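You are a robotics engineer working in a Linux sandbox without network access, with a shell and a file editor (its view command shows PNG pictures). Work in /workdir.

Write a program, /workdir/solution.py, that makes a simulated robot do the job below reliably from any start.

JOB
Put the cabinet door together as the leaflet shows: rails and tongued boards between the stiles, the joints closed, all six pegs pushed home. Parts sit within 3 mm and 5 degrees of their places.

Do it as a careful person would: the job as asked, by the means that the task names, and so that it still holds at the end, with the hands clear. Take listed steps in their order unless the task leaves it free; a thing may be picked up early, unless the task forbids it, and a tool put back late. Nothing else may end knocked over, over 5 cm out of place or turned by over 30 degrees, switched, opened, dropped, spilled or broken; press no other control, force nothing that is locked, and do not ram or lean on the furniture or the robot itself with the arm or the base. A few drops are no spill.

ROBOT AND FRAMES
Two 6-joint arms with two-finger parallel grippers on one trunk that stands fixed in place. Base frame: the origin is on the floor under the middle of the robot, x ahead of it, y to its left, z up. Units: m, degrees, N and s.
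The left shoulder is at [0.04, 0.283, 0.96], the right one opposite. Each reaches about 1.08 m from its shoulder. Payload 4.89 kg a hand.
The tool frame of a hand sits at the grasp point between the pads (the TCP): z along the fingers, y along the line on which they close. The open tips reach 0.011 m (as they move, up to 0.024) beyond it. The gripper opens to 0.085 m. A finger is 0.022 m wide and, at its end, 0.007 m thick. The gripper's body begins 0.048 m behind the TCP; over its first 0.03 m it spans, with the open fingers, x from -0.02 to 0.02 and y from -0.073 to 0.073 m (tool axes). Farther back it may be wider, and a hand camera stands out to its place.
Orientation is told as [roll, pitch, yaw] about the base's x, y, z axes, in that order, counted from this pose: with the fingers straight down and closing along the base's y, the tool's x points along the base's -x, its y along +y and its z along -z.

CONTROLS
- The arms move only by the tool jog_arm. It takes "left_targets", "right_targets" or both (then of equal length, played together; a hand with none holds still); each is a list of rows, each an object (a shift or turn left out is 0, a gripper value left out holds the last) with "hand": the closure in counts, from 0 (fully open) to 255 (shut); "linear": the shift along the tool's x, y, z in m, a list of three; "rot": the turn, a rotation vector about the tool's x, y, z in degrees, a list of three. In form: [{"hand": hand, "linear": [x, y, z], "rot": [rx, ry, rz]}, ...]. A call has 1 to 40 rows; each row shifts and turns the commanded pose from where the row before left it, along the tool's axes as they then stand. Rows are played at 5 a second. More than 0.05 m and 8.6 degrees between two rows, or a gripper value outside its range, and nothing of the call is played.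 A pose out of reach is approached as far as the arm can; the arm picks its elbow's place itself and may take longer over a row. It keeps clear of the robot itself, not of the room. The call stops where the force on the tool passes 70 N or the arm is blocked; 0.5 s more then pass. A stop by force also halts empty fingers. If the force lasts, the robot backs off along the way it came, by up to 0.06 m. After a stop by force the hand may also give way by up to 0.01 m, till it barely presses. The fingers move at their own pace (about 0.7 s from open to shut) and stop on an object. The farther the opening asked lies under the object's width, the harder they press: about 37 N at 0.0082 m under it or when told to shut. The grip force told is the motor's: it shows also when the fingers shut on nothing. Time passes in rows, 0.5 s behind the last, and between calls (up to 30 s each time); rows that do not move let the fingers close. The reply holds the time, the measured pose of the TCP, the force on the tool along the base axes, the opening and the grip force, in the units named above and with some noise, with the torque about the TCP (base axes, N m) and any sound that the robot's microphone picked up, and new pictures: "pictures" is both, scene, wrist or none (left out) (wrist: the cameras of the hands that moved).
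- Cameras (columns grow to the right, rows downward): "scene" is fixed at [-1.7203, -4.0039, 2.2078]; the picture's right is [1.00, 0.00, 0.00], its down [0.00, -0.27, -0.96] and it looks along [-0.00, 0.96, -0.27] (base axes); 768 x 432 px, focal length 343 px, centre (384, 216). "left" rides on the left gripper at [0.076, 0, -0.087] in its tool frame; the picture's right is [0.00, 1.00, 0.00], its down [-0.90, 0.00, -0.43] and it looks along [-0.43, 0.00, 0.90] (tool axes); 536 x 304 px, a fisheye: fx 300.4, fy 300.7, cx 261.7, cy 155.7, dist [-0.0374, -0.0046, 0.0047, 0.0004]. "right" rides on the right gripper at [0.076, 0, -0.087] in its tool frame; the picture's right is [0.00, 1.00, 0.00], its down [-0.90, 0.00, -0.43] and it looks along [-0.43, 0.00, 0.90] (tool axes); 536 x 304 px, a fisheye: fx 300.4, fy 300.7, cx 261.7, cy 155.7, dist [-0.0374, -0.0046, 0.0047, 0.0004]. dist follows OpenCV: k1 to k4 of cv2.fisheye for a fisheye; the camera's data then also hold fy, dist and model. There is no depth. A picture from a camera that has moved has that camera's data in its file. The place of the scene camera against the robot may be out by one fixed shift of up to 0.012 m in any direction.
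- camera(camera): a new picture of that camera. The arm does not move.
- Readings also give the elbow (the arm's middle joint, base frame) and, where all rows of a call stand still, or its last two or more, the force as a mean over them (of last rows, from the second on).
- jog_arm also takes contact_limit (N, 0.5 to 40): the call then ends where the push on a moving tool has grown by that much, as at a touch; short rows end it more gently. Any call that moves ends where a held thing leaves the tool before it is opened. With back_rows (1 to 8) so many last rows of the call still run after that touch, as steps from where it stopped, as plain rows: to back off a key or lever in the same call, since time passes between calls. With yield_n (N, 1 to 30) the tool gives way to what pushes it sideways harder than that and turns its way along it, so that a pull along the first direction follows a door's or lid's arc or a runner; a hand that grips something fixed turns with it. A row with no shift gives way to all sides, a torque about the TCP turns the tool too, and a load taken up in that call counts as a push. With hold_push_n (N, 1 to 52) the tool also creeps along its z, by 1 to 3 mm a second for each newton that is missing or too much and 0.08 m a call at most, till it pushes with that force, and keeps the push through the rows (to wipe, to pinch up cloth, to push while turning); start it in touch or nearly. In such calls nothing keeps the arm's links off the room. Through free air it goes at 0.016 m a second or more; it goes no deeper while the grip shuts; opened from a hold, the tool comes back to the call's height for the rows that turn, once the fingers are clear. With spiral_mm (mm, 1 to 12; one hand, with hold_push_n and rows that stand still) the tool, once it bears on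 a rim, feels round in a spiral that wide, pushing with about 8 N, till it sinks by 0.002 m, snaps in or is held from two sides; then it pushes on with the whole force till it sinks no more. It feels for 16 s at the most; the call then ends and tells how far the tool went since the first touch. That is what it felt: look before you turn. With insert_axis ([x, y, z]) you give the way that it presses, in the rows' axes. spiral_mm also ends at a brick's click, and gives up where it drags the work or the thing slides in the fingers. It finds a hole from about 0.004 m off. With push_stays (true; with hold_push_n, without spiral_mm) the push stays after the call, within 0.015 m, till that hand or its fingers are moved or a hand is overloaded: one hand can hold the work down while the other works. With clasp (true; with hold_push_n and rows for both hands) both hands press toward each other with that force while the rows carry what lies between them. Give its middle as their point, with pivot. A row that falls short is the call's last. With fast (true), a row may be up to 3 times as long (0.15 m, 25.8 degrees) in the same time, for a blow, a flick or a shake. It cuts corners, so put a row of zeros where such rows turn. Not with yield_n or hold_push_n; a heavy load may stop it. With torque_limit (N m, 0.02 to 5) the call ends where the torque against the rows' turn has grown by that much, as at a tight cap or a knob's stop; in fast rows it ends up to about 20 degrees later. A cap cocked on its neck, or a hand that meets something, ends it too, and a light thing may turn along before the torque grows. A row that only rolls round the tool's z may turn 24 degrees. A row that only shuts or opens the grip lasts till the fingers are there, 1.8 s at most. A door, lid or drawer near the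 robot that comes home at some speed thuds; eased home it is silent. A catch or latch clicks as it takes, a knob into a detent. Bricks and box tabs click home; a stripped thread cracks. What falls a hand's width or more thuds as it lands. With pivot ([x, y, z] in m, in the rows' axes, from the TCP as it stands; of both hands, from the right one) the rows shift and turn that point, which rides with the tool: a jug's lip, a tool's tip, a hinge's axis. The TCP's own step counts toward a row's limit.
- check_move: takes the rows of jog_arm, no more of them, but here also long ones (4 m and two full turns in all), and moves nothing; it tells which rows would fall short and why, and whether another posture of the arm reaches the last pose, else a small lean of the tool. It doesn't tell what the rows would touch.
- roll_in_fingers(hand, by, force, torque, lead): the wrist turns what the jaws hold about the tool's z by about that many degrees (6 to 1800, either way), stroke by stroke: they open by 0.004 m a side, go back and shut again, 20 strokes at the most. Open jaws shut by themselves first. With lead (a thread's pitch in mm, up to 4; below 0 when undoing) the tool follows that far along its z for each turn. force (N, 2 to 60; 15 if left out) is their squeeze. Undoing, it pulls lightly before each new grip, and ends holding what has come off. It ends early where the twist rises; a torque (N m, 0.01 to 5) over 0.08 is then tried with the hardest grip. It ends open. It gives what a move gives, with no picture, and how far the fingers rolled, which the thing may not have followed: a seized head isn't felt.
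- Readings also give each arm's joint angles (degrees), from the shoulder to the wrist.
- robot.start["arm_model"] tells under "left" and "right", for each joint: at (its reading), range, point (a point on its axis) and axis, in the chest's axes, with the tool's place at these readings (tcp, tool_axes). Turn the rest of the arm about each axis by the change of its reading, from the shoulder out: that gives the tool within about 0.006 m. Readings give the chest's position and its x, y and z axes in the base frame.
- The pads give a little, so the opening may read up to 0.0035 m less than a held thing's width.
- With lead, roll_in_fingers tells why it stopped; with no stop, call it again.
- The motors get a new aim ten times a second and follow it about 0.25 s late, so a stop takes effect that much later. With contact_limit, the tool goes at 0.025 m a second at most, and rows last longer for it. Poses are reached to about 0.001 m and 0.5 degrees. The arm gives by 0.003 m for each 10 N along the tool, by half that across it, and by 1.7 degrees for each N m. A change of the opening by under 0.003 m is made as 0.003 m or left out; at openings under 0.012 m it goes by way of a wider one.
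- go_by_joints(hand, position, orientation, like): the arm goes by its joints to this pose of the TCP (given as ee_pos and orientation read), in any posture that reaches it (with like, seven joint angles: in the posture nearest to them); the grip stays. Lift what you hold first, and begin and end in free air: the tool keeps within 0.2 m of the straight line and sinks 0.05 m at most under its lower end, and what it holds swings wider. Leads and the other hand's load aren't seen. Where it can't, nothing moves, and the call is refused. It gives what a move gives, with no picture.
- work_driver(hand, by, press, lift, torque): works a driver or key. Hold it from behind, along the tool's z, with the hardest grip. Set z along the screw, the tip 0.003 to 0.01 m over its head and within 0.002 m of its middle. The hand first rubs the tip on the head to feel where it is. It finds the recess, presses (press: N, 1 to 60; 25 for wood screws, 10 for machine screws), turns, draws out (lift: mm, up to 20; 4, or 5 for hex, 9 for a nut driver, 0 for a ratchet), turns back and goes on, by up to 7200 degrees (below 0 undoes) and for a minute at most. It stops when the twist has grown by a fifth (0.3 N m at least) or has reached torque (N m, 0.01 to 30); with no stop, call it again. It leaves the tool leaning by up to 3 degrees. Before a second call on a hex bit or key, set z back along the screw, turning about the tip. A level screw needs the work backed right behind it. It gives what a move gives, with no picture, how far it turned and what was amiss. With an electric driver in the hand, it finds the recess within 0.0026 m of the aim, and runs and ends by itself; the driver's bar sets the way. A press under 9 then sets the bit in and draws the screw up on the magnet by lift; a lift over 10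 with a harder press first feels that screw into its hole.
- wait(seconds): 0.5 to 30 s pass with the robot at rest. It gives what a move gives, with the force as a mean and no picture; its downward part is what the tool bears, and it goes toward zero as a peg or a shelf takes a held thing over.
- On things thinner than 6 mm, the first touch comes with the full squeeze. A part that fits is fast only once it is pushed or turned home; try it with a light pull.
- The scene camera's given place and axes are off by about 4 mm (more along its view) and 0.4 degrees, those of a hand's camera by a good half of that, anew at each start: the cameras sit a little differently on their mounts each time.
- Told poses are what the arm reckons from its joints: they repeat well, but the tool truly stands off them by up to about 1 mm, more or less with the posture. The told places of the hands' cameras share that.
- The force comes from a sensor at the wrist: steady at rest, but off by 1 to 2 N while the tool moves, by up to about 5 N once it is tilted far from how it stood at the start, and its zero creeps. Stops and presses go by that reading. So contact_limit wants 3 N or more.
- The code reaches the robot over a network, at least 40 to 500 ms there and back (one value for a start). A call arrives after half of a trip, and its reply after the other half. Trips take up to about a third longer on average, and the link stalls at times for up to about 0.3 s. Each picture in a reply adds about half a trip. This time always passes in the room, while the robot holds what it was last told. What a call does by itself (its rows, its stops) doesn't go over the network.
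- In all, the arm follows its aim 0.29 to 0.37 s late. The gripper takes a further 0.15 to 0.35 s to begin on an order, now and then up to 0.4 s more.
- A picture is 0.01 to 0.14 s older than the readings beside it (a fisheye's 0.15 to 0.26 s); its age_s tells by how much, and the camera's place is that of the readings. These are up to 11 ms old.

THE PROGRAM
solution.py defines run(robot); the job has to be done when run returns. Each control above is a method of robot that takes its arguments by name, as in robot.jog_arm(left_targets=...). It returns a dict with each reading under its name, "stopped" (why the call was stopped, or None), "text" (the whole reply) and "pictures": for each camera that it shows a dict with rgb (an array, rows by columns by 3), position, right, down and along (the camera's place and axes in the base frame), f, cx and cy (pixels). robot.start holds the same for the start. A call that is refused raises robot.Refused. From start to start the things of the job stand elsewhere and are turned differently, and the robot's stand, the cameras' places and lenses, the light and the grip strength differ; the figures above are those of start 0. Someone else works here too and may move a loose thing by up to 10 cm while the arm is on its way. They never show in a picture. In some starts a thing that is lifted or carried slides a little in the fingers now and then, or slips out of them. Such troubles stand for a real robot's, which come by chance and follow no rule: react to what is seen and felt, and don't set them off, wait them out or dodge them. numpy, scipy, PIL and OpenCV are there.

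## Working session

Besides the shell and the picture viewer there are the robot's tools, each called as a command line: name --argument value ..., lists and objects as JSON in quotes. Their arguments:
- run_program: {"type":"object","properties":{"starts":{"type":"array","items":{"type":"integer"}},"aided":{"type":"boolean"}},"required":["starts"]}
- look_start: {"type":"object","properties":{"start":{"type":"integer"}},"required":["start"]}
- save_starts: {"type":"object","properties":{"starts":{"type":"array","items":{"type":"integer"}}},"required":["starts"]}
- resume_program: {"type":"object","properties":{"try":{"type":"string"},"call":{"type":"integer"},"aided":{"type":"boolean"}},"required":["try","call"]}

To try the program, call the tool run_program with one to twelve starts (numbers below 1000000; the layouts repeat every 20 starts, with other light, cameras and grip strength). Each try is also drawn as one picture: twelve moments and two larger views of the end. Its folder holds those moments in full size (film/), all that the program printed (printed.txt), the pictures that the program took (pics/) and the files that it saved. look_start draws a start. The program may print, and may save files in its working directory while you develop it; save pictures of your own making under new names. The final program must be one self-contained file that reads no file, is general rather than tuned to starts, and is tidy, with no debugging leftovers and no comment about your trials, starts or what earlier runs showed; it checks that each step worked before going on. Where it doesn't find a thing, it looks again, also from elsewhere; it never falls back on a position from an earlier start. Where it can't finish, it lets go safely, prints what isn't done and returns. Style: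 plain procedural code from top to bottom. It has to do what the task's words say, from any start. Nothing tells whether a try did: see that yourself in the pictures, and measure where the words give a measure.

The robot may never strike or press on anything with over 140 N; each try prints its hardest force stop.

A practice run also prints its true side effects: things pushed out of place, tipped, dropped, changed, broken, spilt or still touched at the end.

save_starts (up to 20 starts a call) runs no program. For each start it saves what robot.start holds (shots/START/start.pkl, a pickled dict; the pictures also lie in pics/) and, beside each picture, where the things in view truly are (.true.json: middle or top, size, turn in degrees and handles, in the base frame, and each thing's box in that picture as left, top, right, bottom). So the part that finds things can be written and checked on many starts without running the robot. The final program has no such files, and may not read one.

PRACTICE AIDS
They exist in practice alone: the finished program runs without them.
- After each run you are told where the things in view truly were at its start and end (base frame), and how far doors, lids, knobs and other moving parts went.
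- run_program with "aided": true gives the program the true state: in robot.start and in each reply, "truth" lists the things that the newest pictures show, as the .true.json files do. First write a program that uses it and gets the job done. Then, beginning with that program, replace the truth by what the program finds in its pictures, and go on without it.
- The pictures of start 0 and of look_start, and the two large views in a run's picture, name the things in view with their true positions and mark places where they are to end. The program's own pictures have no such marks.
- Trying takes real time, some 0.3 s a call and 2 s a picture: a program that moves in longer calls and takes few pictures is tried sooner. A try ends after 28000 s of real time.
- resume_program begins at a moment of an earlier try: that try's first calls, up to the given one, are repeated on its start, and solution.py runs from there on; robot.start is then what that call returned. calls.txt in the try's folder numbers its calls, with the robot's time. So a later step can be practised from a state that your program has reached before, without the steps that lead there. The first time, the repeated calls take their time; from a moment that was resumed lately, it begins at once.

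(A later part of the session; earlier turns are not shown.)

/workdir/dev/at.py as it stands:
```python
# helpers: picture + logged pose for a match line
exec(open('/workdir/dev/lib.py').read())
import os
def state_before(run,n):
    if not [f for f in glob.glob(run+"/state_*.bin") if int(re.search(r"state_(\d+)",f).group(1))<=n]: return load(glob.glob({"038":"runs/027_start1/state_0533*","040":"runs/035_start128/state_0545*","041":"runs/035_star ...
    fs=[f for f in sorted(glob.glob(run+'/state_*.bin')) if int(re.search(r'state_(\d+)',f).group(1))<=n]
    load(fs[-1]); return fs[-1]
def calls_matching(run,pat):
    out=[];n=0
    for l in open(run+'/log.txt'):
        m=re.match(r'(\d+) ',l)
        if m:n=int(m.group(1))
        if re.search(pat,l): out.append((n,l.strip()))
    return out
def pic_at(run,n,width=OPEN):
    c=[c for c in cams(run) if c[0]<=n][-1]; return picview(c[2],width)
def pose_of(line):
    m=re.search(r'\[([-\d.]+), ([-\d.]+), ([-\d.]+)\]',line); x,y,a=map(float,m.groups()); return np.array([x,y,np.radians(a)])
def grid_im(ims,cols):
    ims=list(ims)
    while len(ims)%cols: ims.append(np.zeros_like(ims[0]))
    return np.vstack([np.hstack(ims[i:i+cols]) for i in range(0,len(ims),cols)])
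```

View /tmp/sheet.png

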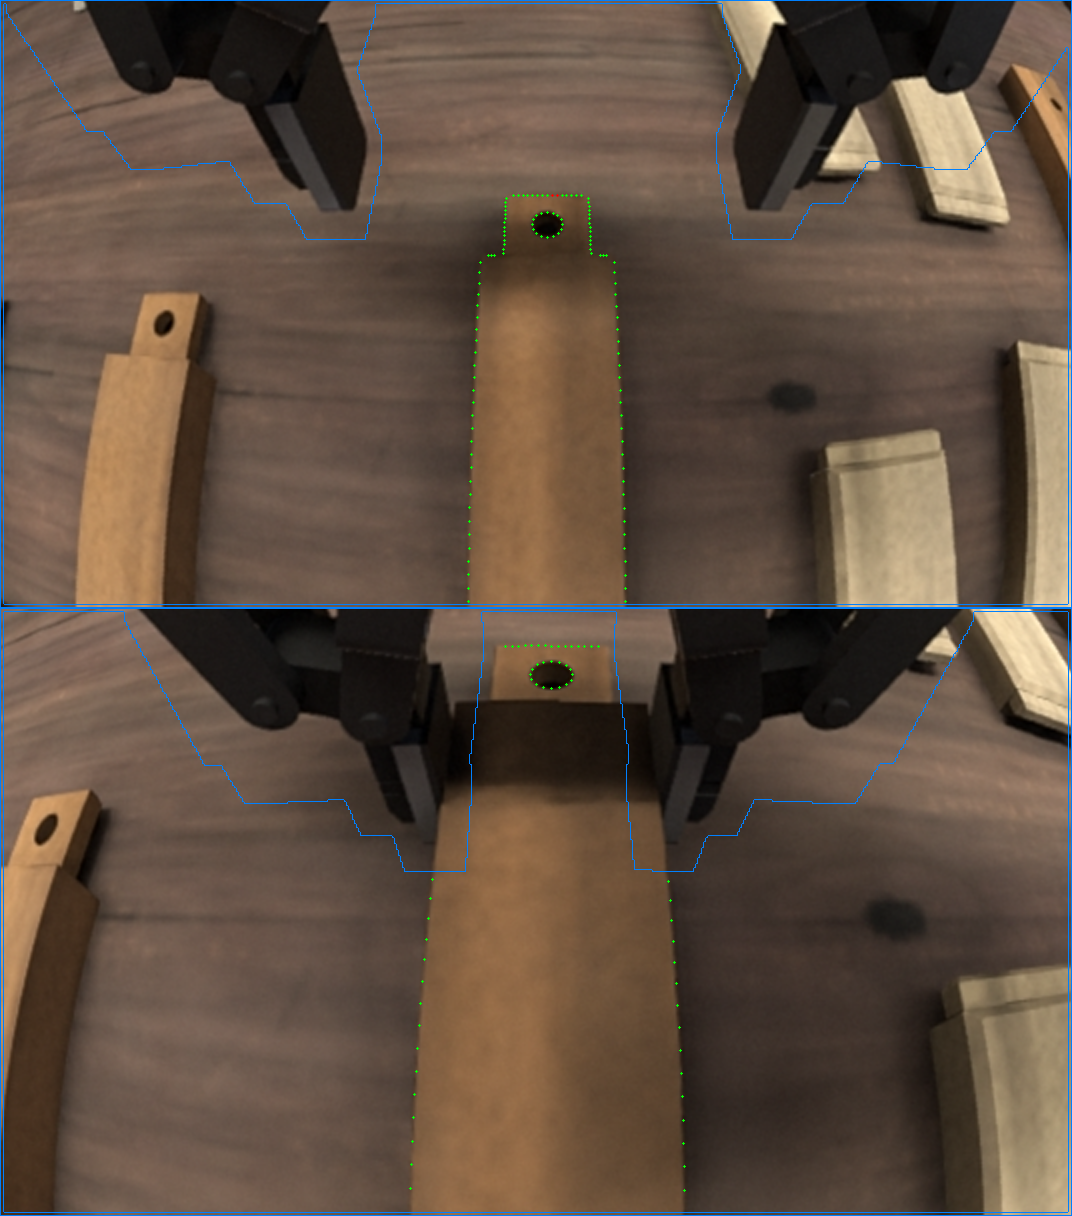

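```bash
cd /workdir && grep -h -o "stopped in row [0-9]* ([a-z ]*): .\{0,60\}" runs/*/log.txt | sed 's/[0-9.]\+/N/g' | sort | uniq -c | sort -rn | head; grep -n "70" runs/0[3-6]*/log.txt | grep "stopped" | grep -v "contact_limit" | cut -c1-420 | head -12; for r in 072_start230 072_start234 072_start236 059_start225; do echo $r; awk '{d=$2-p; p=$2; if ($4=="camera") printf "\n%s: ",$1; else printf "%.1f ", d}' runs/$r/calls.txt | tail -22 | awk 'NF>14'; done
```

```text
    317 stopped in row N (left hand): the force on the tool changed by as much as was asked; the c
    304 stopped in row N (right hand): the force on the tool changed by as much as was asked; the c
    289 stopped in row N (left hand): the held thing left the tool; the commanded pose is now the 
    154 stopped in row N (right hand): the held thing left the tool; the commanded pose is now the 
      8 stopped in row N (left hand): it sank and bears again, or is held from two sides; the comm
      5 stopped in row N (right hand): the force on the tool passed its limit at N N (the readings
      3 stopped in row N (left hand): the force on the tool passed its limit at N N (the readings
      2 stopped in row N (left hand): the arm was blocked (forearm on something outside); the comm
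      1 stopped in row N (left hand): the force on the tool passed its limit at N N (the reading
      1 stopped in row N (left hand): the arm was blocked; the commanded pose is now the measured 
runs/030_start102/log.txt:150:97 t=217 attempt>attempt>fit_part>press L 11  [0.839, 0.0271, 0.7702] [0.3, -7.8, 0.2] F [0.7, 0.2, 0.0] w 0.0132   ['stopped in row 9 (right hand): the held thing left the tool; the commanded pose is now the measured one']
runs/030_start106/log.txt:680:406 t=836 attempt>attempt>fit_part>press L 10  [0.8228, 0.0492, 0.7705] [-0.1, -8.1, -0.7] F [-0.8, -0.5, 0.5] w 0.0204   ['stopped in row 7 (right hand): the held thing left the tool; the commanded pose is now the measured one']
runs/030_start106/log.txt:751:457 t=939 attempt>attempt>fit_part>press R 10  [0.8181, -0.0032, 0.7702] [0.1, -16.0, -0.9] F [-0.3, -0.5, 0.1] w 0.0204   ['stopped in row 7 (left hand): the held thing left the tool; the commanded pose is now the measured one']
runs/030_start110/log.txt:953:638 t=1238 attempt>set_peg>press_peg>press_peg L 3  [0.828, 0.0832, 0.8028] [-0.1, -0.4, -23.8] F [-1.9, 0.0, 4.4] w 0.0 g29  ['stops so far: 1, the hardest at 70 N', 'stopped in row 3 (left hand): the force on the tool passed its limit at 70 N (the readings are from after the stop); the commanded pose is now the measured one']
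runs/030_start111/log.txt:217:141 t=333 attempt>attempt>fit_part>press R 12  [0.8445, -0.0013, 0.7705] [0.3, -8.0, 0.0] F [0.5, -0.3, 0.4] w 0.0132   ['stopped in row 9 (left hand): the held thing left the tool; the commanded pose is now the measured one']
runs/030_start111/log.txt:444:291 t=661 attempt>attempt>fit_part>press R 10  [0.8255, -0.0507, 0.7708] [0.0, -8.2, -0.4] F [0.7, -0.6, 1.1] w 0.0204   ['stopped in row 8 (left hand): the held thing left the tool; the commanded pose is now the measured one']
runs/030_start111/log.txt:759:512 t=1166 attempt>set_peg>press_peg>press_peg L 3  [0.6786, 0.1439, 0.8029] [0.1, -0.3, -24.2] F [-0.4, 2.7, 4.5] w 0.0 g22  ['stops so far: 1, the hardest at 70 N', 'stopped in row 3 (left hand): the force on the tool passed its limit at 70 N (the readings are from after the stop); the commanded pose is now the measured one']
runs/033_start100/log.txt:384:252 t=570 attempt>attempt>fit_part>press R 10  [0.8197, -0.1526, 0.7679] [0.0, 0.1, 2.5] F [0.0, -0.5, 0.6] w 0.02   ['stopped in row 7 (left hand): the held thing left the tool; the commanded pose is now the measured one']
runs/033_start102/log.txt:151:98 t=223 attempt>attempt>fit_part>press L 12  [0.8381, 0.0282, 0.7708] [0.2, -8.0, -0.1] F [0.0, 0.6, 0.2] w 0.0132   ['stopped in row 10 (right hand): the held thing left the tool; the commanded pose is now the measured one']
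runs/033_start104/log.txt:552:358 t=835 attempt>attempt>fit_part>press L 10  [0.8162, 0.0686, 0.7706] [0.0, -7.9, 1.7] F [-0.6, -0.4, -0.1] w 0.0205   ['stopped in row 6 (right hand): the held thing left the tool; the commanded pose is now the measured one']
runs/033_start104/log.txt:623:409 t=954 attempt>attempt>fit_part>press L 10  [0.8193, 0.0172, 0.7705] [0.1, -7.9, 0.8] F [-1.1, 0.0, 0.2] w 0.0205   ['stopped in row 7 (right hand): the held thing left the tool; the commanded pose is now the measured one']
runs/033_start107/log.txt:157:93 t=202 fit_part>feed>let_go>set_fingers L 1  [0.7705, 0.0345, 0.7644] [0.2, 0.4, 0.4] F [-0.6, -0.3, -0.2] w 0.0512   ['stopped in row 1 (right hand): the held thing left the tool; the commanded pose is now the measured one']
072_start230
342: 1.7 2.0 2.8 1.8 1.6 1.8 0.9 1.0 3.8 3.5 1.8 2.5 1.9 1.8 1.7 2.4 3.4 1.9 
388: 2.6 1.4 1.5 2.4 4.0 1.6 0.9 3.8 1.5 1.0 4.0 1.7 2.7 2.2 2.6 3.0 1.7 2.4 3.6 2.1 
419: 4.0 0.9 1.4 1.0 1.7 2.0 0.9 1.6 1.5 1.8 3.1 1.4 1.4 1.3 1.4 1.3 2.4 2.2 
445: 4.0 1.0 1.3 1.0 1.8 1.9 1.0 1.4 1.5 1.8 3.2 1.4 1.3 1.4 1.4 1.4 0.9 2.6 3.2 
472: 4.1 0.9 1.4 0.9 1.8 2.0 0.9 1.6 1.5 1.8 3.2 1.4 1.3 1.4 1.3 1.4 1.1 2.6 4.0 
499: 3.9 1.0 1.3 1.8 1.9 1.0 1.4 1.5 1.8 3.0 1.3 1.6 1.6 1.4 1.3 1.5 1.3 1.0 2.5 2.8 
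527: 4.3 0.9 1.4 1.0 1.7 2.0 1.0 1.4 1.5 4.3 3.9 3.1 1.4 1.3 1.4 1.4 1.3 1.2 2.5 3.8 2.8 
556: 4.0 0.9 1.4 1.0 1.7 2.0 0.9 1.4 1.5 4.6 3.6 2.5 1.3 1.4 1.3 1.4 1.4 1.3 2.6 3.4 
072_start234
406: 2.2 3.8 1.0 4.0 1.4 1.0 3.8 2.6 2.8 1.9 2.9 1.4 2.5 3.6 2.0 
447: 2.6 2.3 1.6 2.5 4.0 1.6 1.0 4.0 1.4 1.0 3.8 1.8 1.8 2.5 2.4 2.2 1.6 2.4 3.6 2.2 
478: 4.3 1.0 1.4 1.8 2.0 1.0 1.4 1.6 1.7 3.0 1.3 1.4 1.4 1.4 1.4 2.4 2.3 
502: 3.9 1.0 1.4 1.0 1.8 2.0 1.0 1.4 1.6 1.8 2.7 1.5 1.4 1.4 1.6 1.4 1.4 1.4 1.4 1.0 2.6 3.2 
532: 4.1 1.0 1.5 1.0 1.8 2.0 1.0 1.4 1.6 1.8 3.2 1.4 1.4 1.4 1.4 1.4 1.2 2.6 4.0 
559: 4.3 1.0 1.4 1.8 2.0 1.0 1.4 1.6 1.8 2.7 1.4 1.4 1.4 1.4 1.4 1.4 2.6 3.0 
585: 4.3 1.0 1.4 1.0 1.8 2.0 1.0 1.4 1.6 4.2 4.0 3.3 1.4 1.4 1.4 1.4 1.4 1.0 2.6 3.8 2.6 
614: 4.0 1.0 1.4 1.0 2.0 2.0 1.0 1.4 1.6 4.6 3.6 3.2 1.4 1.7 1.4 1.4 1.4 1.2 2.5 3.5 
072_start236
395: 1.8 2.1 3.2 1.8 1.7 1.9 1.1 1.1 4.1 3.7 1.9 2.3 1.8 1.9 2.5 3.5 2.0 
440: 2.8 1.5 1.6 2.6 3.8 4.1 4.1 1.1 3.9 1.4 1.1 3.8 1.9 1.8 1.9 1.2 3.3 1.9 2.0 3.7 2.3 
471: 4.2 1.1 1.5 1.1 1.8 2.1 1.0 1.5 1.6 1.8 3.4 1.5 1.4 1.5 1.5 1.4 2.7 2.1 
497: 4.1 1.1 1.5 1.1 1.9 2.0 1.1 1.5 1.6 1.9 3.1 1.5 1.5 1.4 1.4 1.5 1.1 2.6 3.3 3.0 
525: 4.3 1.0 1.5 1.0 1.9 2.1 1.0 1.5 1.7 1.9 3.3 1.4 1.5 1.4 1.5 1.4 1.3 2.7 3.8 
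552: 4.0 1.1 1.5 1.0 1.9 2.0 1.1 1.5 1.6 1.9 2.9 1.6 1.4 1.5 1.5 1.4 1.3 2.7 2.7 
579: 4.0 1.1 1.4 1.1 1.9 2.1 1.0 1.5 1.6 4.4 3.9 3.3 1.4 1.5 1.5 1.5 1.4 1.3 2.7 3.7 2.9 
607: 4.2 1.1 1.4 1.1 1.9 2.1 1.1 1.4 1.7 4.6 3.5 3.1 1.4 1.4 1.6 1.4 1.5 1.2 2.6 3.3 
059_start225
394: 3.0 1.6 1.8 2.6 4.2 1.8 1.2 4.1 1.6 1.2 3.9 2.1 2.0 2.7 2.1 2.4 2.0 2.5 3.8 2.3 
424: 4.5 1.1 1.6 1.2 2.0 2.2 1.2 1.6 1.8 2.0 3.6 1.5 1.6 1.5 1.6 1.6 2.7 4.0 3.2 
451: 4.4 1.1 1.6 1.9 2.2 1.2 2.3 1.8 2.0 3.1 1.5 1.6 1.5 1.6 1.6 1.4 2.9 3.2 
496: 4.1 1.1 1.6 1.2 2.0 2.2 1.2 1.6 1.7 2.0 3.0 1.6 1.6 1.5 1.6 1.6 1.6 1.1 3.2 4.2 
524: 4.5 1.2 1.5 1.2 2.0 2.1 1.2 1.6 1.7 2.0 3.6 1.5 1.6 1.6 1.6 1.6 1.3 3.0 3.2 
550: 4.4 1.1 1.6 1.2 2.0 2.2 1.1 1.6 1.8 4.3 4.2 3.3 1.6 1.5 1.6 1.6 1.7 1.6 1.5 1.4 2.8 3.8 2.7 
581: 4.4 1.2 1.6 1.1 2.0 2.2 1.3 1.9 1.8 4.8 3.8 3.2 1.6 1.5 1.6 1.5 1.6 1.3 2.8 3.4 
```

```bash
cd /workdir && sed -n '/^def free_hands/,/^def assemble/p' src/90_run.py; sed -n '/^def search/,$p' src/40_find.py | sed -n '1,28p;/^def update/,$p' | head -150
```

```text
def free_hands(keep=()):
    """Notes what has slipped, sets down what is still held unless it is of a kind to keep, and takes the hands off the door."""
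    for hand, held in S.held.items():
        if held and not (holds(hand) and held.part.kind in keep):
            held.part.pose, held.part.lost, held.part.fallen = pose_in_hand(hand), True, True
            if holds(hand):
                height = transform(S.aim[hand], held.points)[:, 2].min() - S.bench
                go(hand, shifted(S.aim[hand], -height * UP), 0.004, contact_limit=7)
                let_go(hand, opening(hand) + 0.01)
            S.held[hand] = None
        stand_back(hand)


def attempt(step, *details):
    """Does a step. After trouble it frees the hands, looks the place over, finds what is missing and tries again."""
    scene = None
    for tries_left in range(11, -1, -1):
        try:
            if scene is not None:
                free_hands(keep=["peg"])
                for part in S.parts:
                    if part.fallen:
                        lay_flat(part)
                update(views_of(scene, 0.3), S.parts)
            find_lost()
            return step(*details)
        except Trouble as trouble:
            if not tries_left:
                raise
            print(f"{trouble}; trying again")
            scene = S.scene


def assemble():
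def search(views, centre, radius, least=GOOD_MATCH):
    """Looks for all lost parts in these views, the long ones first."""
    for kind in COUNT:
        lost = [part for part in parts_of(kind) if part.lost and part.offset is None]
        if not lost:
            continue
        free = exposed(lost[0], [part for part in S.parts if part.offset is not None and lost[0] is S.door])
        model, finds = replace(lost[0], points=lost[0].points[free], normals=lost[0].normals[free]), []
        for pose, flip in itertools.product(likely_poses(views, model, centre, radius, len(lost) + 4),
                                            (0, np.pi) if kind.endswith("stile") else (0,)):
            trial = replace(model, pose=pose + [0, 0, flip])
            fit(views, [trial], known_parts())
            share, shown = match(views, trial, known_parts())
            if share > least and shown > 0.5:
                finds.append((share, trial))
        for _, trial in sorted(finds, key=lambda find: -find[0]):
            if lost and plausible(views, trial):
                part = min(lost, key=lambda p: np.linalg.norm(p.pose[:2] - trial.pose[:2]))
                part.pose, part.lost = trial.pose, False
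                lost.remove(part)
        move_along()


def update(views, parts, focus=None):
def update(views, parts, focus=None):
    """Refits those of the parts that these views show well. Those that are not where they were count as lost."""
    """Refits those of the parts that these views show well. Those that are not where they were count as lost."""
    for part in sorted((p for p in parts if not p.lost and p.offset is None), key=lambda p: p is not focus):
    for part in sorted((p for p in parts if not p.lost and p.offset is None), key=lambda p: p is not focus):
        before, least = part.pose, 0.12 if part is focus else 0.35
        before, least = part.pose, 0.12 if part is focus else 0.35
        if any(len(visible_outline(view, part, known_parts())[0]) > least * len(part.points) for view in views):
        if any(len(visible_outline(view, part, known_parts())[0]) > least * len(part.points) for view in views):
            fit(views, [part], known_parts(part))
            share, shown = match(views, part, known_parts())
            if share < FAIR_MATCH:
                part.pose, part.lost = before, shown > 0.5 or part is focus
        elif part is focus:
            part.lost = True
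    move_along()


def sweep(sides):
    """Views of the near and the far half of the bench, at these distances to the left of the kit's middle."""
    views = []
    for i, side in enumerate(sides):
        for depth, lean in ((-0.13, -12), (0.14, 8))[::(-1) ** i]:
            views += views_of(S.middle + turn(S.ahead) @ [depth, side, 0], 0.4, least_lean=lean)
    return views


def find_lost():
    """Looks again for the lost parts: where they last lay, then from other sides, then all over the bench."""
    for swivel, height in ((0, 0.32), (50 * DEGREE, 0.28), (-50 * DEGREE, 0.36)):
        for part in S.parts:
            views = views_of(centre_of(part), height, swivel=swivel) if part.lost else []
            if views:
                update(views, S.parts)
                search(views, centre_of(part), 0.2)
    if any(part.lost for part in S.parts):
        views = sweep((0.3, 0.1, -0.1, -0.3))
        update(views, S.parts)
        search(views, S.middle, 0.65)
    for part in S.parts:
        if part.lost:
            part.fallen = part.offset is None
            raise Trouble(f"a {part.kind} is not to be found")


def find_edge(views, parts):
    """The bench's edge in front of these parts: the bearing of its inward normal, and its distance from the robot."""
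    corners = np.concatenate([corners_of(part) for part in parts])
    step, middle = 0.003, corners.mean(0)
    grid = plane_grid(middle, 0.6, step, 0)
    colours, best = mosaic(views, grid), (0, S.ahead, (corners @ heading(S.ahead)).min())
    colours[cv2.dilate(covered(parts, grid).astype(np.uint8), np.ones((7, 7))) > 0] = np.nan
    for ahead in S.ahead + np.arange(-25, 25, 0.5) * DEGREE:
        inward, along = heading(ahead), heading(ahead + np.pi / 2)
        depths = (corners @ inward).min() + np.arange(-0.18, 0.006, step)
        points = depths[:, None, None] * inward + (middle @ along + np.arange(-0.35, 0.35, 0.01))[:, None] * along
        rows = np.stack([sample(colours[..., c], (points - grid[0, 0])[..., :2] / step) for c in range(3)], -1)
        contrast = np.median(np.nan_to_num(np.linalg.norm(rows[2:] - rows[:-2], axis=-1)), axis=1)
        best = max(best, (contrast.max(), ahead, depths[contrast.argmax() + 1]))
    return best[1:]


def find_wall(views, left):
    """How far to the left the arms may go: a little beyond the bench's end, if a dark gap to a wall shows there."""
    sides = left + np.arange(0.03, 0.4, 0.003)
    grid = np.stack(np.broadcast_arrays(S.edge + np.arange(0.03, 0.5, 0.01), sides[:, None], 0), -1)
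    light = mosaic(views, to_world([0, 0, S.ahead], grid)).mean(-1)
    falls = np.median(np.nan_to_num(light[:-3] - light[3:]), axis=1)
    return sides[falls.argmax() + 1] + 0.045 if falls.max() > 0.2 else np.inf


def map_bench(views):
    """Notes where parts may be laid down, and where the wall, the leaflet and other strange things stand."""
    S.ahead, S.edge = find_edge(views, known_parts())
    origin, step = [0, 0, S.ahead], 0.005
    S.hub = to_world(origin, [S.edge + 0.03, to_local(origin, S.middle)[1], 0])
    corners = to_local(origin, np.concatenate([corners_of(part) for part in known_parts()]))
    (_, right, _), (far, left, _) = corners.min(0), corners.max(0)
    S.wall, grid = find_wall(views, left), plane_grid(S.middle, 0.75, step, 0)
    depth, side, _ = np.moveaxis(to_local(origin, grid), -1, 0)
    light = np.nan_to_num(mosaic(views, grid)[..., 1:].mean(-1))
    bare = (depth > S.edge + 0.04) & (cv2.dilate(covered(known_parts(), grid).astype(np.uint8), np.ones((11, 11))) == 0)
    usual = np.median(light[bare & (depth < far) & (side > right) & (side < left)])
    for _ in range(13):
        if abs(np.median(light[(depth > S.edge + 0.02) & (depth < far) & (np.abs(side - right + 0.015) < step)]) - usual) < 0.4:
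            right -= 0.01
    S.off_bench = np.ones(MAP_SHAPE, np.uint8)
    paint(S.off_bench, to_world(origin, box_corners(((S.edge - 0.005, right, 0), (far + 0.04, left + 0.02, 0)))), 0)
    bright = cv2.morphologyEx((bare & (light > usual + 0.45)).astype(np.uint8), cv2.MORPH_CLOSE, np.ones((9, 9)))
    bright = cv2.morphologyEx(bright, cv2.MORPH_OPEN, np.ones((5, 5)))
    count, labels = cv2.connectedComponents(cv2.dilate(bright, np.ones((9, 9))))
    for label in range(1, count):
        paint(S.obstacles, grid[labels * bright == label], TALL)
    S.obstacles = cv2.dilate(S.obstacles, np.ones((11, 11)))


def feel_bench():
    """Measures the bench's height by touching a free spot with the shut fingers."""
    hand = min(HANDS, key=lambda h: np.linalg.norm(S.middle - ARM_BASE[h]))
    spots = plane_grid(S.middle, 0.2, 0.02, 0).reshape(-1, 3)
    for spot in sorted(spots, key=lambda point: np.linalg.norm(point - S.hub - 0.1 * heading(S.ahead))):
        frame = tool_frame(spot + finger_reach(SHUT) * UP, S.ahead)
        on_bench = not S.off_bench[map_cells(spot + box_corners(post(0, 0, 0.03, 0)))].any()
        if on_bench and slack(hand, frame) > 0.03 and not covered(S.parts, spot + box_points(post(0, 0, 0.035, 0), 0.01)).any():
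            travel(hand, shifted(frame, 0.07 * UP), SHUT)
            if touch_down(hand, frame):
                height = S.aim[hand][2, 3] - finger_reach(SHUT)
                S.bench = height if abs(height - S.bench) < 0.008 else S.bench
            go(hand, shifted(frame, 0.07 * UP))
            return


def look_here(hand, part):
    """Refits a part, and what else is in sight, from where the hand stands."""
    view = take_view(hand)
    update([view], S.parts, part)
    if part.lost:
        raise Trouble(f"the {part.kind} is not where it was")
    return view


def survey():
    """Finds the parts and the bench, and measures how the cameras sit on the hands."""
    views = sweep([0.0])
    search(views, S.middle, 0.45, least=0.1)
    stiles = [part for part in known_parts() if part.kind.endswith("stile")]
```

```bash
cd /workdir && grep -l "passed its limit" runs/*/log.txt; for f in runs/030_start110 runs/030_start111 $(grep -l "passed its limit" runs/0[4-6]*/log.txt | xargs -r -n1 dirname); do echo $f; grep -B6 -A6 "passed its limit" $f/log.txt | sed 's/attempt>//; s/set_peg>press_peg>//' | cut -c1-125 | head -14; done
```

```text
runs/025_start1/log.txt
runs/028_start1/log.txt
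runs/030_start103/log.txt
runs/030_start110/log.txt
runs/030_start111/log.txt
runs/035_start126/log.txt
runs/038_start1/log.txt
runs/030_start110
632 t=1229 attempt>set_peg>start_peg L 11 {'contact_limit': 20} [0.8283, 0.0843, 0.7961] [-0.1, 0.0, -23.7] F [-1.8, 0.4, 6.3
633 t=1230 set_peg>start_peg>let_go>set_fingers L 1  [0.8283, 0.0842, 0.7961] [-0.1, 0.0, -23.7] F [-0.2, 0.2, 0.4] w 0.0216 
634 t=1232 set_peg>start_peg>let_go L 4  [0.8273, 0.0843, 0.8675] [-0.1, 0.0, -23.7] F [-0.4, 0.0, -0.4] w 0.0216   
635 t=1234 press_peg>press_peg>travel>follow L 5  [0.8276, 0.0852, 0.8175] [0.5, -0.1, -23.2] F [-0.4, 0.0, 0.6] w 0.0 g32  
636 t=1235 press_peg L 5  [0.8284, 0.084, 0.8042] [-0.2, -0.1, -23.7] F [-4.6, 0.2, 14.1] w 0.0 g29  
637 t=1237 press_peg L 3  [0.8278, 0.0833, 0.8035] [-0.1, -0.3, -23.7] F [-9.0, 2.1, 32.2] w 0.0 g29  
638 t=1238 press_peg L 3  [0.828, 0.0832, 0.8028] [-0.1, -0.4, -23.8] F [-1.9, 0.0, 4.4] w 0.0 g29  ['stops so far: 1, the ha
639 t=1239 press_peg L 5  [0.8286, 0.0846, 0.8376] [-0.3, 0.0, -23.8] F [-0.2, -0.1, -0.1] w 0.0 g31  ['stops so far: 1, the 
     peg depth 12.6 -> 18.9
640 t=1241 press_peg>press_peg>travel>follow L 4  [0.8284, 0.0845, 0.8136] [-0.3, 0.0, -23.8] F [-0.5, -0.7, 0.3] w 0.0 g31  
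641 t=1243 press_peg L 6  [0.8286, 0.0842, 0.8025] [0.3, 0.0, -23.3] F [-6.5, 1.9, 20.0] w 0.0 g28  ['stops so far: 1, the ha
642 t=1244 press_peg L 3  [0.8286, 0.0842, 0.8023] [0.4, -0.7, -23.3] F [-6.3, 0.8, 38.9] w 0.0 g29  ['stops so far: 1, the h
643 t=1245 press_peg L 3  [0.8285, 0.0842, 0.8021] [0.5, -1.0, -23.3] F [-9.6, 2.9, 58.8] w 0.0 g30  ['stops so far: 1, the h
runs/030_start111
506 t=1153 set_peg>start_peg>follow L 5  [0.6768, 0.1461, 0.813] [-0.3, 0.0, -24.1] F [1.2, 2.1, 0.6] w 0.0096 g32  
507 t=1156 attempt>set_peg>start_peg L 11 {'contact_limit': 20} [0.6773, 0.1446, 0.7966] [0.1, -0.1, -24.2] F [0.3, 0.7, 11.2
508 t=1158 set_peg>start_peg>let_go>set_fingers L 1  [0.6772, 0.1446, 0.7966] [0.1, -0.2, -24.2] F [1.0, 2.0, 0.8] w 0.0216  
509 t=1160 set_peg>start_peg>let_go L 4  [0.6766, 0.1457, 0.8667] [0.1, -0.1, -24.2] F [0.2, 2.3, -0.4] w 0.0216   
510 t=1162 press_peg>press_peg>travel>follow L 5  [0.6773, 0.1445, 0.8217] [0.1, -0.1, -24.2] F [0.9, 1.1, 0.0] w 0.0 g26  
511 t=1164 press_peg L 6  [0.6781, 0.144, 0.804] [0.2, -0.3, -24.2] F [0.1, 3.0, 13.6] w 0.0 g22  
512 t=1166 press_peg L 3  [0.6786, 0.1439, 0.8029] [0.1, -0.3, -24.2] F [-0.4, 2.7, 4.5] w 0.0 g22  ['stops so far: 1, the ha
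513 t=1168 press_peg L 5  [0.6773, 0.1447, 0.8391] [0.0, 0.0, -24.2] F [-0.6, 2.2, -0.3] w 0.0 g26  ['stops so far: 1, the ha
     peg depth 12.7 -> 19.4
== saved set_peg_0.0 513
514 t=1170 draw_peg>hover_over>travel>follow L 7  [0.7238, 0.2589, 0.8717] [0.2, 0.0, -13.6] F [1.4, 1.9, -0.1] w 0.0852   ['
515 draw_peg>hover_over>look_here>take_view camera left
     match update peg block [0.726, 0.3161, 88.2432] 0.97 0.94 
```

```bash
cd /workdir && grep -H "passed its limit" runs/*/log.txt | sed -E 's/^runs\/([^/]*)\/log.txt:([0-9]+) t=[0-9]+ ([^ ]*) .*passed its limit at ([0-9]+) N.*/\1 \2 \3 \4/' | cut -c1-140; sed -n '/^def close_in/,/^def /p;/^def let_go/,/^def /p;/^def stand_back/,/^def /p;/^def best_grasp/,/^def /p' src/*.py | cut -c1-170; sed -n '1,14p' dev/off.py
```

```text
025_start1 539 attempt>fit_part>press 72
025_start1 553 attempt>fit_part>press 72
025_start1 567 attempt>fit_part>press 74
028_start1 627 attempt>set_peg>press_peg>press_peg 70
030_start103 751 attempt>set_peg>press_peg>press_peg 142
030_start110 638 attempt>set_peg>press_peg>press_peg 70
030_start111 512 attempt>set_peg>press_peg>press_peg 70
035_start126 516 attempt>set_peg>press_peg>press_peg 70
038_start1 864 attempt>set_peg>press_peg>press_peg 70
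def stand_back(hand):
    """If the hand stands at the door, it makes up for what it has given way, and then comes off."""
    if S.backing and S.backing.hand == hand:
        frame, clear, S.backing = S.backing.frame, shifted(S.backing.frame, S.backing.retreat), None
        move(hand, line(hand, S.aim[hand], frame, 0.003) + [frame, frame, clear, clear]
             + line(hand, clear, shifted(clear, HOVER * UP), 0.025))


def park(hand):
def best_grasp(part, start, goals, heights, hands=HANDS, offsets=None, rise=0.0, known=None):
    """The handiest grasp that serves both at the start and at one of the goals, or None.

    rise sets the finger tips higher than usual. known holds the openings at poses that have been tried before.
    """
    rises = (0, 0.005) if propped(part) and part in S.parts else (rise,)
    grasps, costs = grasps_of(part.kind, offsets or CARRY_GRIPS[part.kind], rises)
    best, known = None, {} if known is None else known
    for hand, goal in itertools.product(hands, goals):
        for pose in (start, goal):
            if (hand, *pose) not in known:
                known[(hand, *pose)] = openings_at(hand, part.kind, pose, grasps, heights)
            if not known[(hand, *pose)].any():
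                break
        else:
            total = costs.copy()
            for pose in (start, goal):
                frames, widths = part_frame(pose) @ grasps, known[(hand, *pose)]
                total += np.where(widths > 0, 50 * (SIZE[part.kind][1] + 0.024 - widths), np.inf)
                total += 0.3 * np.abs(posture(hand, frames)[3]) - 30 * np.minimum(slack(hand, frames), 0.03)
            i = total.argmin()
            if total[i] < (best.cost if best else np.inf):
                best = SimpleNamespace(hand=hand, grasp=grasps[i], goal=np.array(goal), cost=total[i], action=carry,
                                       widths=(known[(hand, *start)][i], known[(hand, *goal)][i]))
    return best


def best_drag(part, goal, heights):
def close_in(hand, frame, width):
    """Lowers the fingers to a pose beside a part; backs off if they land on something."""
    set_fingers(hand, width)
    if not go(hand, frame, 0.005, contact_limit=7):
        go(hand, shifted(frame, HOVER * UP))
        raise Trouble("the fingers landed on something")


def let_go(hand, width):
def let_go(hand, width):
    set_fingers(hand, width)
    S.held[hand] = None
    go(hand, shifted(S.aim[hand], HOVER * UP), 0.02)


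def grip(part, plan, alone=True):
# offline state for a run of the final file
exec(open('/workdir/dev/at.py').read())
def pics_of(run):
    run='/workdir/runs/'+run
    fs=sorted([f[:-4] for f in glob.glob(run+'/pics/*.png') if not f.endswith('scene.png') and not f.split('/')[-1].startswith('000')],key=lambda f:int(f.split('/')[-1].split('_')[0]))
    return dict(zip([int(l.split()[0]) for l in open(run+'/calls.txt') if 'camera' in l],fs))
def calibrate_run(run):
    P=pics_of(run); S.bench=0.74; S.mount={h:np.zeros(6) for h in HANDS}; S.obstacles=np.zeros(MAP_SHAPE,np.uint8)
    S.parts=[new_part(k,(0,0,0)) for k in COUNT for _ in range(COUNT[k])]
    for p in S.parts:p.lost=True
    S.door=S.parts[0]; views=[picview(P[c]) for c in list(P)[:14]]
    search(views[:8],np.array([0.82,-0.05,0.74]),0.65,least=0.1)
    fit(views[:8],known_parts(),calibrate=True,reaches=(0.007,0.005,0.004,0.003,0.002))
    fit(views,known_parts(),calibrate=True,reaches=(0.004,0.003,0.002,0.002))
```

```bash
cd /workdir && for f in runs/030_start103 runs/035_start126 runs/038_start1 runs/028_start1; do echo $f; grep -B7 -A2 "passed its limit" $f/log.txt | sed 's/attempt>//; s/set_peg>press_peg>//' | cut -c1-135 | head -10; done; echo; grep "press_peg" runs/067_start225/log.txt | sed 's/attempt>//; s/set_peg>press_peg>//' | cut -c1-125 | head -30; diff <(sed -n '/^def press_peg/,/^$/p' runs/030_start103/solution.py | head -24) <(sed -n '/^def press_peg/,/^$/p' src/70_pegs.py)
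```

```text
runs/030_start103
744 t=1499 attempt>set_peg>start_peg L 11 {'contact_limit': 20} [0.6724, -0.0609, 0.8018] [0.1, -0.7, -38.2] F [0.8, -3.5, 17.6] w 0.00
745 t=1501 set_peg>start_peg>let_go>set_fingers L 1  [0.6724, -0.0609, 0.8018] [0.1, -0.8, -38.2] F [-0.4, -0.5, -0.3] w 0.0203   
746 t=1503 set_peg>start_peg>let_go L 4  [0.6709, -0.0593, 0.8659] [-0.2, -0.4, -38.2] F [-0.8, -0.2, -0.9] w 0.0203   
747 t=1504 press_peg>press_peg>travel>follow L 4  [0.6729, -0.0607, 0.8272] [0.0, 0.1, -37.9] F [0.2, -0.7, -0.8] w 0.0 g23  
748 t=1506 press_peg L 6  [0.6751, -0.0646, 0.8121] [-0.1, -0.9, -37.9] F [2.1, -5.9, 12.4] w 0.0 g23  
749 t=1508 press_peg L 3  [0.6759, -0.0646, 0.8087] [0.0, -1.5, -37.8] F [1.0, -2.9, 27.1] w 0.0 g24  
750 t=1509 press_peg L 3  [0.6773, -0.0659, 0.8072] [0.1, -2.1, -38.1] F [0.6, -2.4, 42.4] w 0.0 g23  
751 t=1510 press_peg L 1  [0.6746, -0.0636, 0.7953] [0.1, -1.1, -38.1] F [-0.6, 0.0, 4.1] w 0.0 g19  ['stops so far: 1, the hardest at 
752 t=1512 press_peg L 6  [0.6731, -0.0608, 0.8435] [0.0, 0.0, -38.1] F [-0.3, 0.0, -1.1] w 0.0 g24  ['stops so far: 1, the hardest at 
     peg depth 6.2 -> 25.7
runs/035_start126
509 t=1017 set_peg>start_peg>let_go L 4  [0.8115, 0.1052, 0.8717] [-0.1, 0.5, -22.9] F [-1.1, 0.1, 0.2] w 0.0213   
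510 t=1019 press_peg>press_peg>travel>follow L 5  [0.8125, 0.105, 0.827] [0.1, 0.0, -22.9] F [-0.9, 0.3, 0.8] w 0.0 g27  
511 t=1022 press_peg L 15 {'contact_limit': 4} [0.8126, 0.1048, 0.81] [0.1, 0.0, -22.4] F [-0.9, 0.4, 1.4] w 0.0 g27  ["stopped in row 
512 t=1023 press_peg L 3  [0.8126, 0.1051, 0.8097] [-0.4, -0.3, -22.9] F [-3.9, 0.1, 11.5] w 0.0 g27  
513 t=1024 press_peg L 3  [0.8126, 0.1049, 0.8091] [-0.3, -0.3, -22.9] F [-6.6, 2.0, 22.5] w 0.0 g27  
514 t=1026 press_peg L 3  [0.8123, 0.1048, 0.8042] [-0.3, -0.5, -22.9] F [-5.7, 0.3, 22.9] w 0.0 g26  
515 t=1027 press_peg L 3  [0.812, 0.1049, 0.8037] [-0.3, -0.6, -22.9] F [-8.4, 1.2, 33.1] w 0.0 g27  
516 t=1028 press_peg L 3  [0.8126, 0.1053, 0.8029] [-0.2, -0.9, -22.9] F [-2.0, 0.6, 3.4] w 0.0 g26  ['stops so far: 1, the hardest at 
517 t=1030 press_peg L 3  [0.8115, 0.1051, 0.8026] [0.1, -0.4, -22.9] F [1.8, 0.7, 11.9] w 0.0 g27  ['stops so far: 1, the hardest at 7
518 t=1031 press_peg L 3  [0.8126, 0.1048, 0.8025] [0.1, -0.4, -22.9] F [-2.9, 2.1, 23.4] w 0.0 g27  ['stops so far: 1, the hardest at 
runs/038_start1
857 t=2157 set_peg>start_peg>let_go>set_fingers R 1  [0.8162, -0.035, 0.8001] [-0.4, 0.2, 27.0] F [-1.3, -0.8, -0.4] w 0.0212   
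858 t=2158 set_peg>start_peg>let_go R 4  [0.8155, -0.0351, 0.8757] [-0.4, 0.1, 27.0] F [-1.1, -0.9, -0.6] w 0.0212   
859 t=2161 press_peg>travel>follow>follow R 5  [0.8158, -0.0342, 0.8269] [-0.4, 0.2, 27.0] F [-1.0, -0.9, -0.1] w 0.0 g31  
860 t=2164 press_peg R 15 {'contact_limit': 4} [0.8161, -0.034, 0.8116] [0.1, -0.1, 27.0] F [-0.7, -0.8, 0.4] w 0.0 g32  ["stopped in r
861 t=2166 press_peg R 3  [0.8166, -0.0349, 0.8101] [0.0, -0.2, 27.0] F [-2.2, -0.7, 8.3] w 0.0 g34  
862 t=2167 press_peg R 3  [0.8159, -0.0351, 0.8045] [0.0, -0.2, 27.0] F [-1.5, -1.5, 9.1] w 0.0 g34  
863 t=2169 press_peg R 3  [0.816, -0.0346, 0.8041] [0.0, -0.2, 27.0] F [-6.2, -2.9, 19.1] w 0.0 g34  
864 t=2171 press_peg R 3  [0.8155, -0.0345, 0.8029] [-0.1, -0.2, 27.0] F [-3.0, -0.5, 2.9] w 0.0 g34  ['stops so far: 1, the hardest at
865 t=2173 press_peg R 3  [0.8157, -0.0344, 0.8027] [-0.2, -0.4, 27.0] F [-0.9, -1.6, 12.1] w 0.0 g34  ['stops so far: 1, the hardest a
866 t=2174 press_peg R 3  [0.8158, -0.0344, 0.8025] [-0.1, -0.2, 27.0] F [-7.4, -3.1, 23.1] w 0.0 g33  ['stops so far: 1, the hardest a
runs/028_start1
620 t=1572 set_peg>start_peg>follow L 5  [0.7956, -0.1821, 0.811] [-0.1, -15.0, -39.3] F [1.4, 1.2, -0.4] w 0.0097 g44  
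621 t=1590 attempt>set_peg>start_peg L 3 {'hold_push_n': 15, 'spiral_mm': 4, 'insert_axis': [0.25888466773967256, 0.0016020114983511659
622 t=1592 set_peg>start_peg>let_go>set_fingers L 1  [0.796, -0.1772, 0.8005] [-0.2, -15.2, -38.8] F [0.4, 0.7, -0.8] w 0.0212   
623 t=1594 set_peg>start_peg>let_go L 4  [0.7973, -0.1762, 0.8706] [0.2, -14.8, -38.9] F [1.0, 0.8, -0.7] w 0.0212   
624 t=1599 press_peg>travel>park>follow L 19  [0.4809, 0.3726, 0.9969] [0.2, -0.1, 0.2] F [1.3, 0.2, -0.6] w 0.085   
625 t=1603 press_peg>press_peg>travel>follow R 14  [0.7984, -0.1838, 0.8247] [0.0, 0.3, 17.8] F [-1.5, -0.9, -0.6] w 0.0 g36  
626 t=1606 press_peg R 9  [0.8001, -0.185, 0.8113] [-0.2, -0.6, 17.8] F [-7.0, -3.0, 36.6] w 0.0 g35  
627 t=1607 press_peg R 5  [0.7993, -0.1852, 0.8046] [-0.1, -0.2, 17.8] F [-1.4, -3.4, 4.0] w 0.0   ['stops so far: 1, the hardest at 70
     peg depth 7.7 -> 10.5
  !! TROUBLE assemble>attempt>set_peg the peg is not home

461 t=1056 press_peg>press_peg>travel>follow R 5  [0.6619, 0.0808, 0.827] [-0.2, 0.0, 40.0] F [-0.3, -0.1, 0.0] w 0.0 g27  
462 t=1060 press_peg R 15 {'contact_limit': 4} [0.6621, 0.081, 0.8085] [-0.2, 0.0, 39.5] F [0.3, 0.5, -0.5] w 0.0 g26  ["stop
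463 t=1061 press_peg R 3  [0.6624, 0.0815, 0.8064] [0.2, -0.2, 39.8] F [0.0, -0.8, 6.7] w 0.0 g23  
464 t=1063 press_peg R 3  [0.662, 0.0814, 0.8025] [0.1, -0.3, 39.8] F [-0.5, -2.3, 11.1] w 0.0 g23  
465 t=1064 press_peg R 3  [0.662, 0.0814, 0.8023] [0.1, -0.5, 39.8] F [-2.5, -2.3, 22.3] w 0.0 g23  
466 t=1066 press_peg R 3  [0.662, 0.0814, 0.8022] [0.1, -0.6, 39.8] F [-5.8, -4.4, 33.9] w 0.0 g23  
467 t=1068 press_peg R 3  [0.662, 0.0813, 0.8021] [0.1, -0.9, 39.8] F [-5.1, -3.7, 43.0] w 0.0 g22  
468 t=1069 press_peg R 2  [0.6619, 0.0812, 0.8021] [0.1, -1.2, 39.8] F [-6.1, -2.0, 50.2] w 0.0 g23  
469 t=1072 press_peg R 9  [0.6618, 0.0814, 0.842] [0.2, -0.2, 39.8] F [0.1, -0.3, -0.9] w 0.0 g27  
489 t=1114 press_peg>press_peg>travel>follow L 5  [0.6592, -0.0674, 0.8265] [0.0, 0.3, -39.0] F [-0.2, -0.5, -0.9] w 0.0 g23 
490 t=1117 press_peg L 15 {'contact_limit': 4} [0.6592, -0.0676, 0.8089] [0.2, 0.0, -39.3] F [-0.1, 0.1, -0.5] w 0.0 g23  ["s
491 t=1119 press_peg L 3  [0.6597, -0.0673, 0.8086] [0.2, -0.2, -39.3] F [-1.7, -0.2, 10.0] w 0.0 g23  
492 t=1120 press_peg L 3  [0.6599, -0.0669, 0.8032] [0.3, -0.2, -39.3] F [-1.2, 1.2, 11.0] w 0.0 g24  
493 t=1122 press_peg L 3  [0.6591, -0.0668, 0.8016] [0.3, -0.4, -39.3] F [-0.6, 0.2, 19.8] w 0.0 g23  
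494 t=1123 press_peg L 3  [0.6591, -0.0672, 0.8015] [0.3, -0.4, -39.3] F [-5.5, 2.5, 33.0] w 0.0 g23  
495 t=1125 press_peg L 3  [0.659, -0.0673, 0.8014] [0.4, -0.6, -39.3] F [-5.2, 3.2, 42.0] w 0.0 g23  
496 t=1126 press_peg L 2  [0.659, -0.0673, 0.8014] [0.3, -0.7, -39.3] F [-6.9, 2.7, 50.1] w 0.0 g23  
497 t=1129 press_peg L 10  [0.6593, -0.0665, 0.8415] [0.2, 0.0, -39.3] F [-0.4, -0.1, -1.6] w 0.0 g24  
515 t=1167 press_peg>press_peg>travel>follow L 5  [0.655, -0.2148, 0.8263] [0.2, 0.0, -46.9] F [0.2, 0.1, -0.7] w 0.0 g24  
516 t=1170 press_peg L 15 {'contact_limit': 4} [0.6551, -0.2147, 0.8094] [0.2, 0.0, -46.9] F [-0.4, -0.6, 0.0] w 0.0 g23  ["s
517 t=1172 press_peg L 3  [0.6557, -0.2155, 0.8091] [0.0, 0.1, -46.9] F [-1.2, 0.5, 8.3] w 0.0 g23  
518 t=1174 press_peg L 3  [0.6552, -0.2146, 0.8038] [-0.1, 0.0, -46.9] F [0.1, 0.4, 9.3] w 0.0 g23  
519 t=1175 press_peg L 3  [0.6553, -0.2147, 0.8016] [-0.1, -0.1, -46.9] F [-1.4, 0.5, 15.2] w 0.0 g23  
520 t=1177 press_peg L 3  [0.6552, -0.2147, 0.8014] [0.0, -0.5, -46.9] F [-1.0, 2.0, 25.9] w 0.0 g23  
521 t=1178 press_peg L 3  [0.6552, -0.2148, 0.8013] [-0.1, -0.7, -46.9] F [-3.7, 3.7, 36.6] w 0.0 g23  
522 t=1180 press_peg L 3  [0.6551, -0.2148, 0.8012] [-0.1, -1.0, -46.9] F [-3.4, 3.1, 47.0] w 0.0 g23  
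523 t=1183 press_peg L 10  [0.6553, -0.2151, 0.842] [-0.3, 0.0, -46.9] F [0.2, 0.2, -1.6] w 0.0 g24  
542 t=1221 press_peg>press_peg>travel>follow L 5  [0.8146, 0.0782, 0.8269] [-0.3, 0.0, -24.4] F [0.5, -0.5, -0.6] w 0.0 g24  
543 t=1225 press_peg L 15 {'contact_limit': 4} [0.8144, 0.078, 0.8074] [0.1, 0.2, -24.4] F [0.1, -0.3, -1.1] w 0.0 g24  ["sto
544 t=1226 press_peg L 3  [0.8147, 0.0775, 0.8057] [0.1, 0.0, -24.4] F [-0.5, -0.4, 6.0] w 0.0 g23  
2,6c2,6
<     """Pushes a peg down with the shut finger tips, and feels how deep it then sits."""
<     top, options = hole_top(hole, S.depths[hole]), []
<     for lean, hand in itertools.product(np.arange(0, 35, 5) * DEGREE, sorted(HANDS, key=lambda h: np.linalg.norm(top - S.aim[h][:3, 3]))):
<         frame = tool_frame(top, bearing(top - ARM_BASE[hand]), lean)
<         frame[:3, 3] -= frame[:3, 2] * (finger_reach(SHUT) + 0.004 * np.sin(lean))
---
>     """Finds a peg's top with the shut finger tips, pushes straight down on it, and tells how deep it then sits."""
>     top, options = hole_top(hole, 0) + S.peg_shift, []
>     for lean, hand in itertools.product((0, 14, 22, 30), sorted(HANDS, key=lambda h: np.linalg.norm(top - S.aim[h][:3, 3]))):
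>         toward = bearing(top - ARM_BASE[hand])
>         frame = tip_pose(top, toward, lean * DEGREE, toward)
9,17c9,21
<     travel(hand, shifted(frame, 0.012 * UP), SHUT)
<     idle, push, shift, arrived = tool_force(hand), np.zeros(3), np.zeros(3), True
<     while arrived and push[2] < force - 4 and shift[2] > -0.05:
<         shift += [0.0002 * push[0], 0.0002 * push[1], -0.00045 * min(force - push[2], 25)]
<         arrived = go(hand, shifted(frame, shift), 0.004)
<         push = tool_force(hand) - idle
<     S.depths[hole] += frame[2, 3] - tool_pose(hand)[2, 3]
<     relaxed = shifted(frame, (tool_pose(hand)[2, 3] - frame[2, 3]) * UP)
<     move(hand, line(hand, S.aim[hand], relaxed, 0.006) + line(hand, relaxed, shifted(frame, 0.03 * UP), 0.01))
---
>     travel(hand, shifted(frame, 0.005 * UP), SHUT)
>     idle, shift = tool_force(hand), np.zeros(3)
>     go(hand, shifted(frame, -(HOLE_DEPTH + 0.005) * UP), 0.002, contact_limit=4)
>     for _ in range(16):
>         push, (*drift, height) = tool_force(hand) - idle, (tool_pose(hand) - frame)[:3, 3]
>         if push[2] > force - 3 or height < -HOLE_DEPTH - 0.003 or np.hypot(*drift) > 0.0035:
>             break
>         shift[:2] += 0.00015 * push[:2] - 0.7 * np.array(drift)
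>         shift[2] = (S.aim[hand] - frame)[2, 3] - 0.0005 * min(force - push[2], 12)
>         go(hand, shifted(frame, shift), 0.003)
>     relaxed = shifted(frame, height * UP)
>     move(hand, line(hand, S.aim[hand], relaxed, 0.006) + line(hand, relaxed, shifted(frame, 0.02 * UP), 0.01))
>     return -height
19,24d22
< def press_peg(hole, f):
<     d = S.depths[hole]; _pp0(hole, f); _log("     peg depth %.1f -> %.1f" % (d * 1000, S.depths[hole] * 1000))
< def print(*a, **k):
<     import builtins
<     if k or "trying again" not in str(a[0]): builtins.print(*a, **k)
< def _resume():
```

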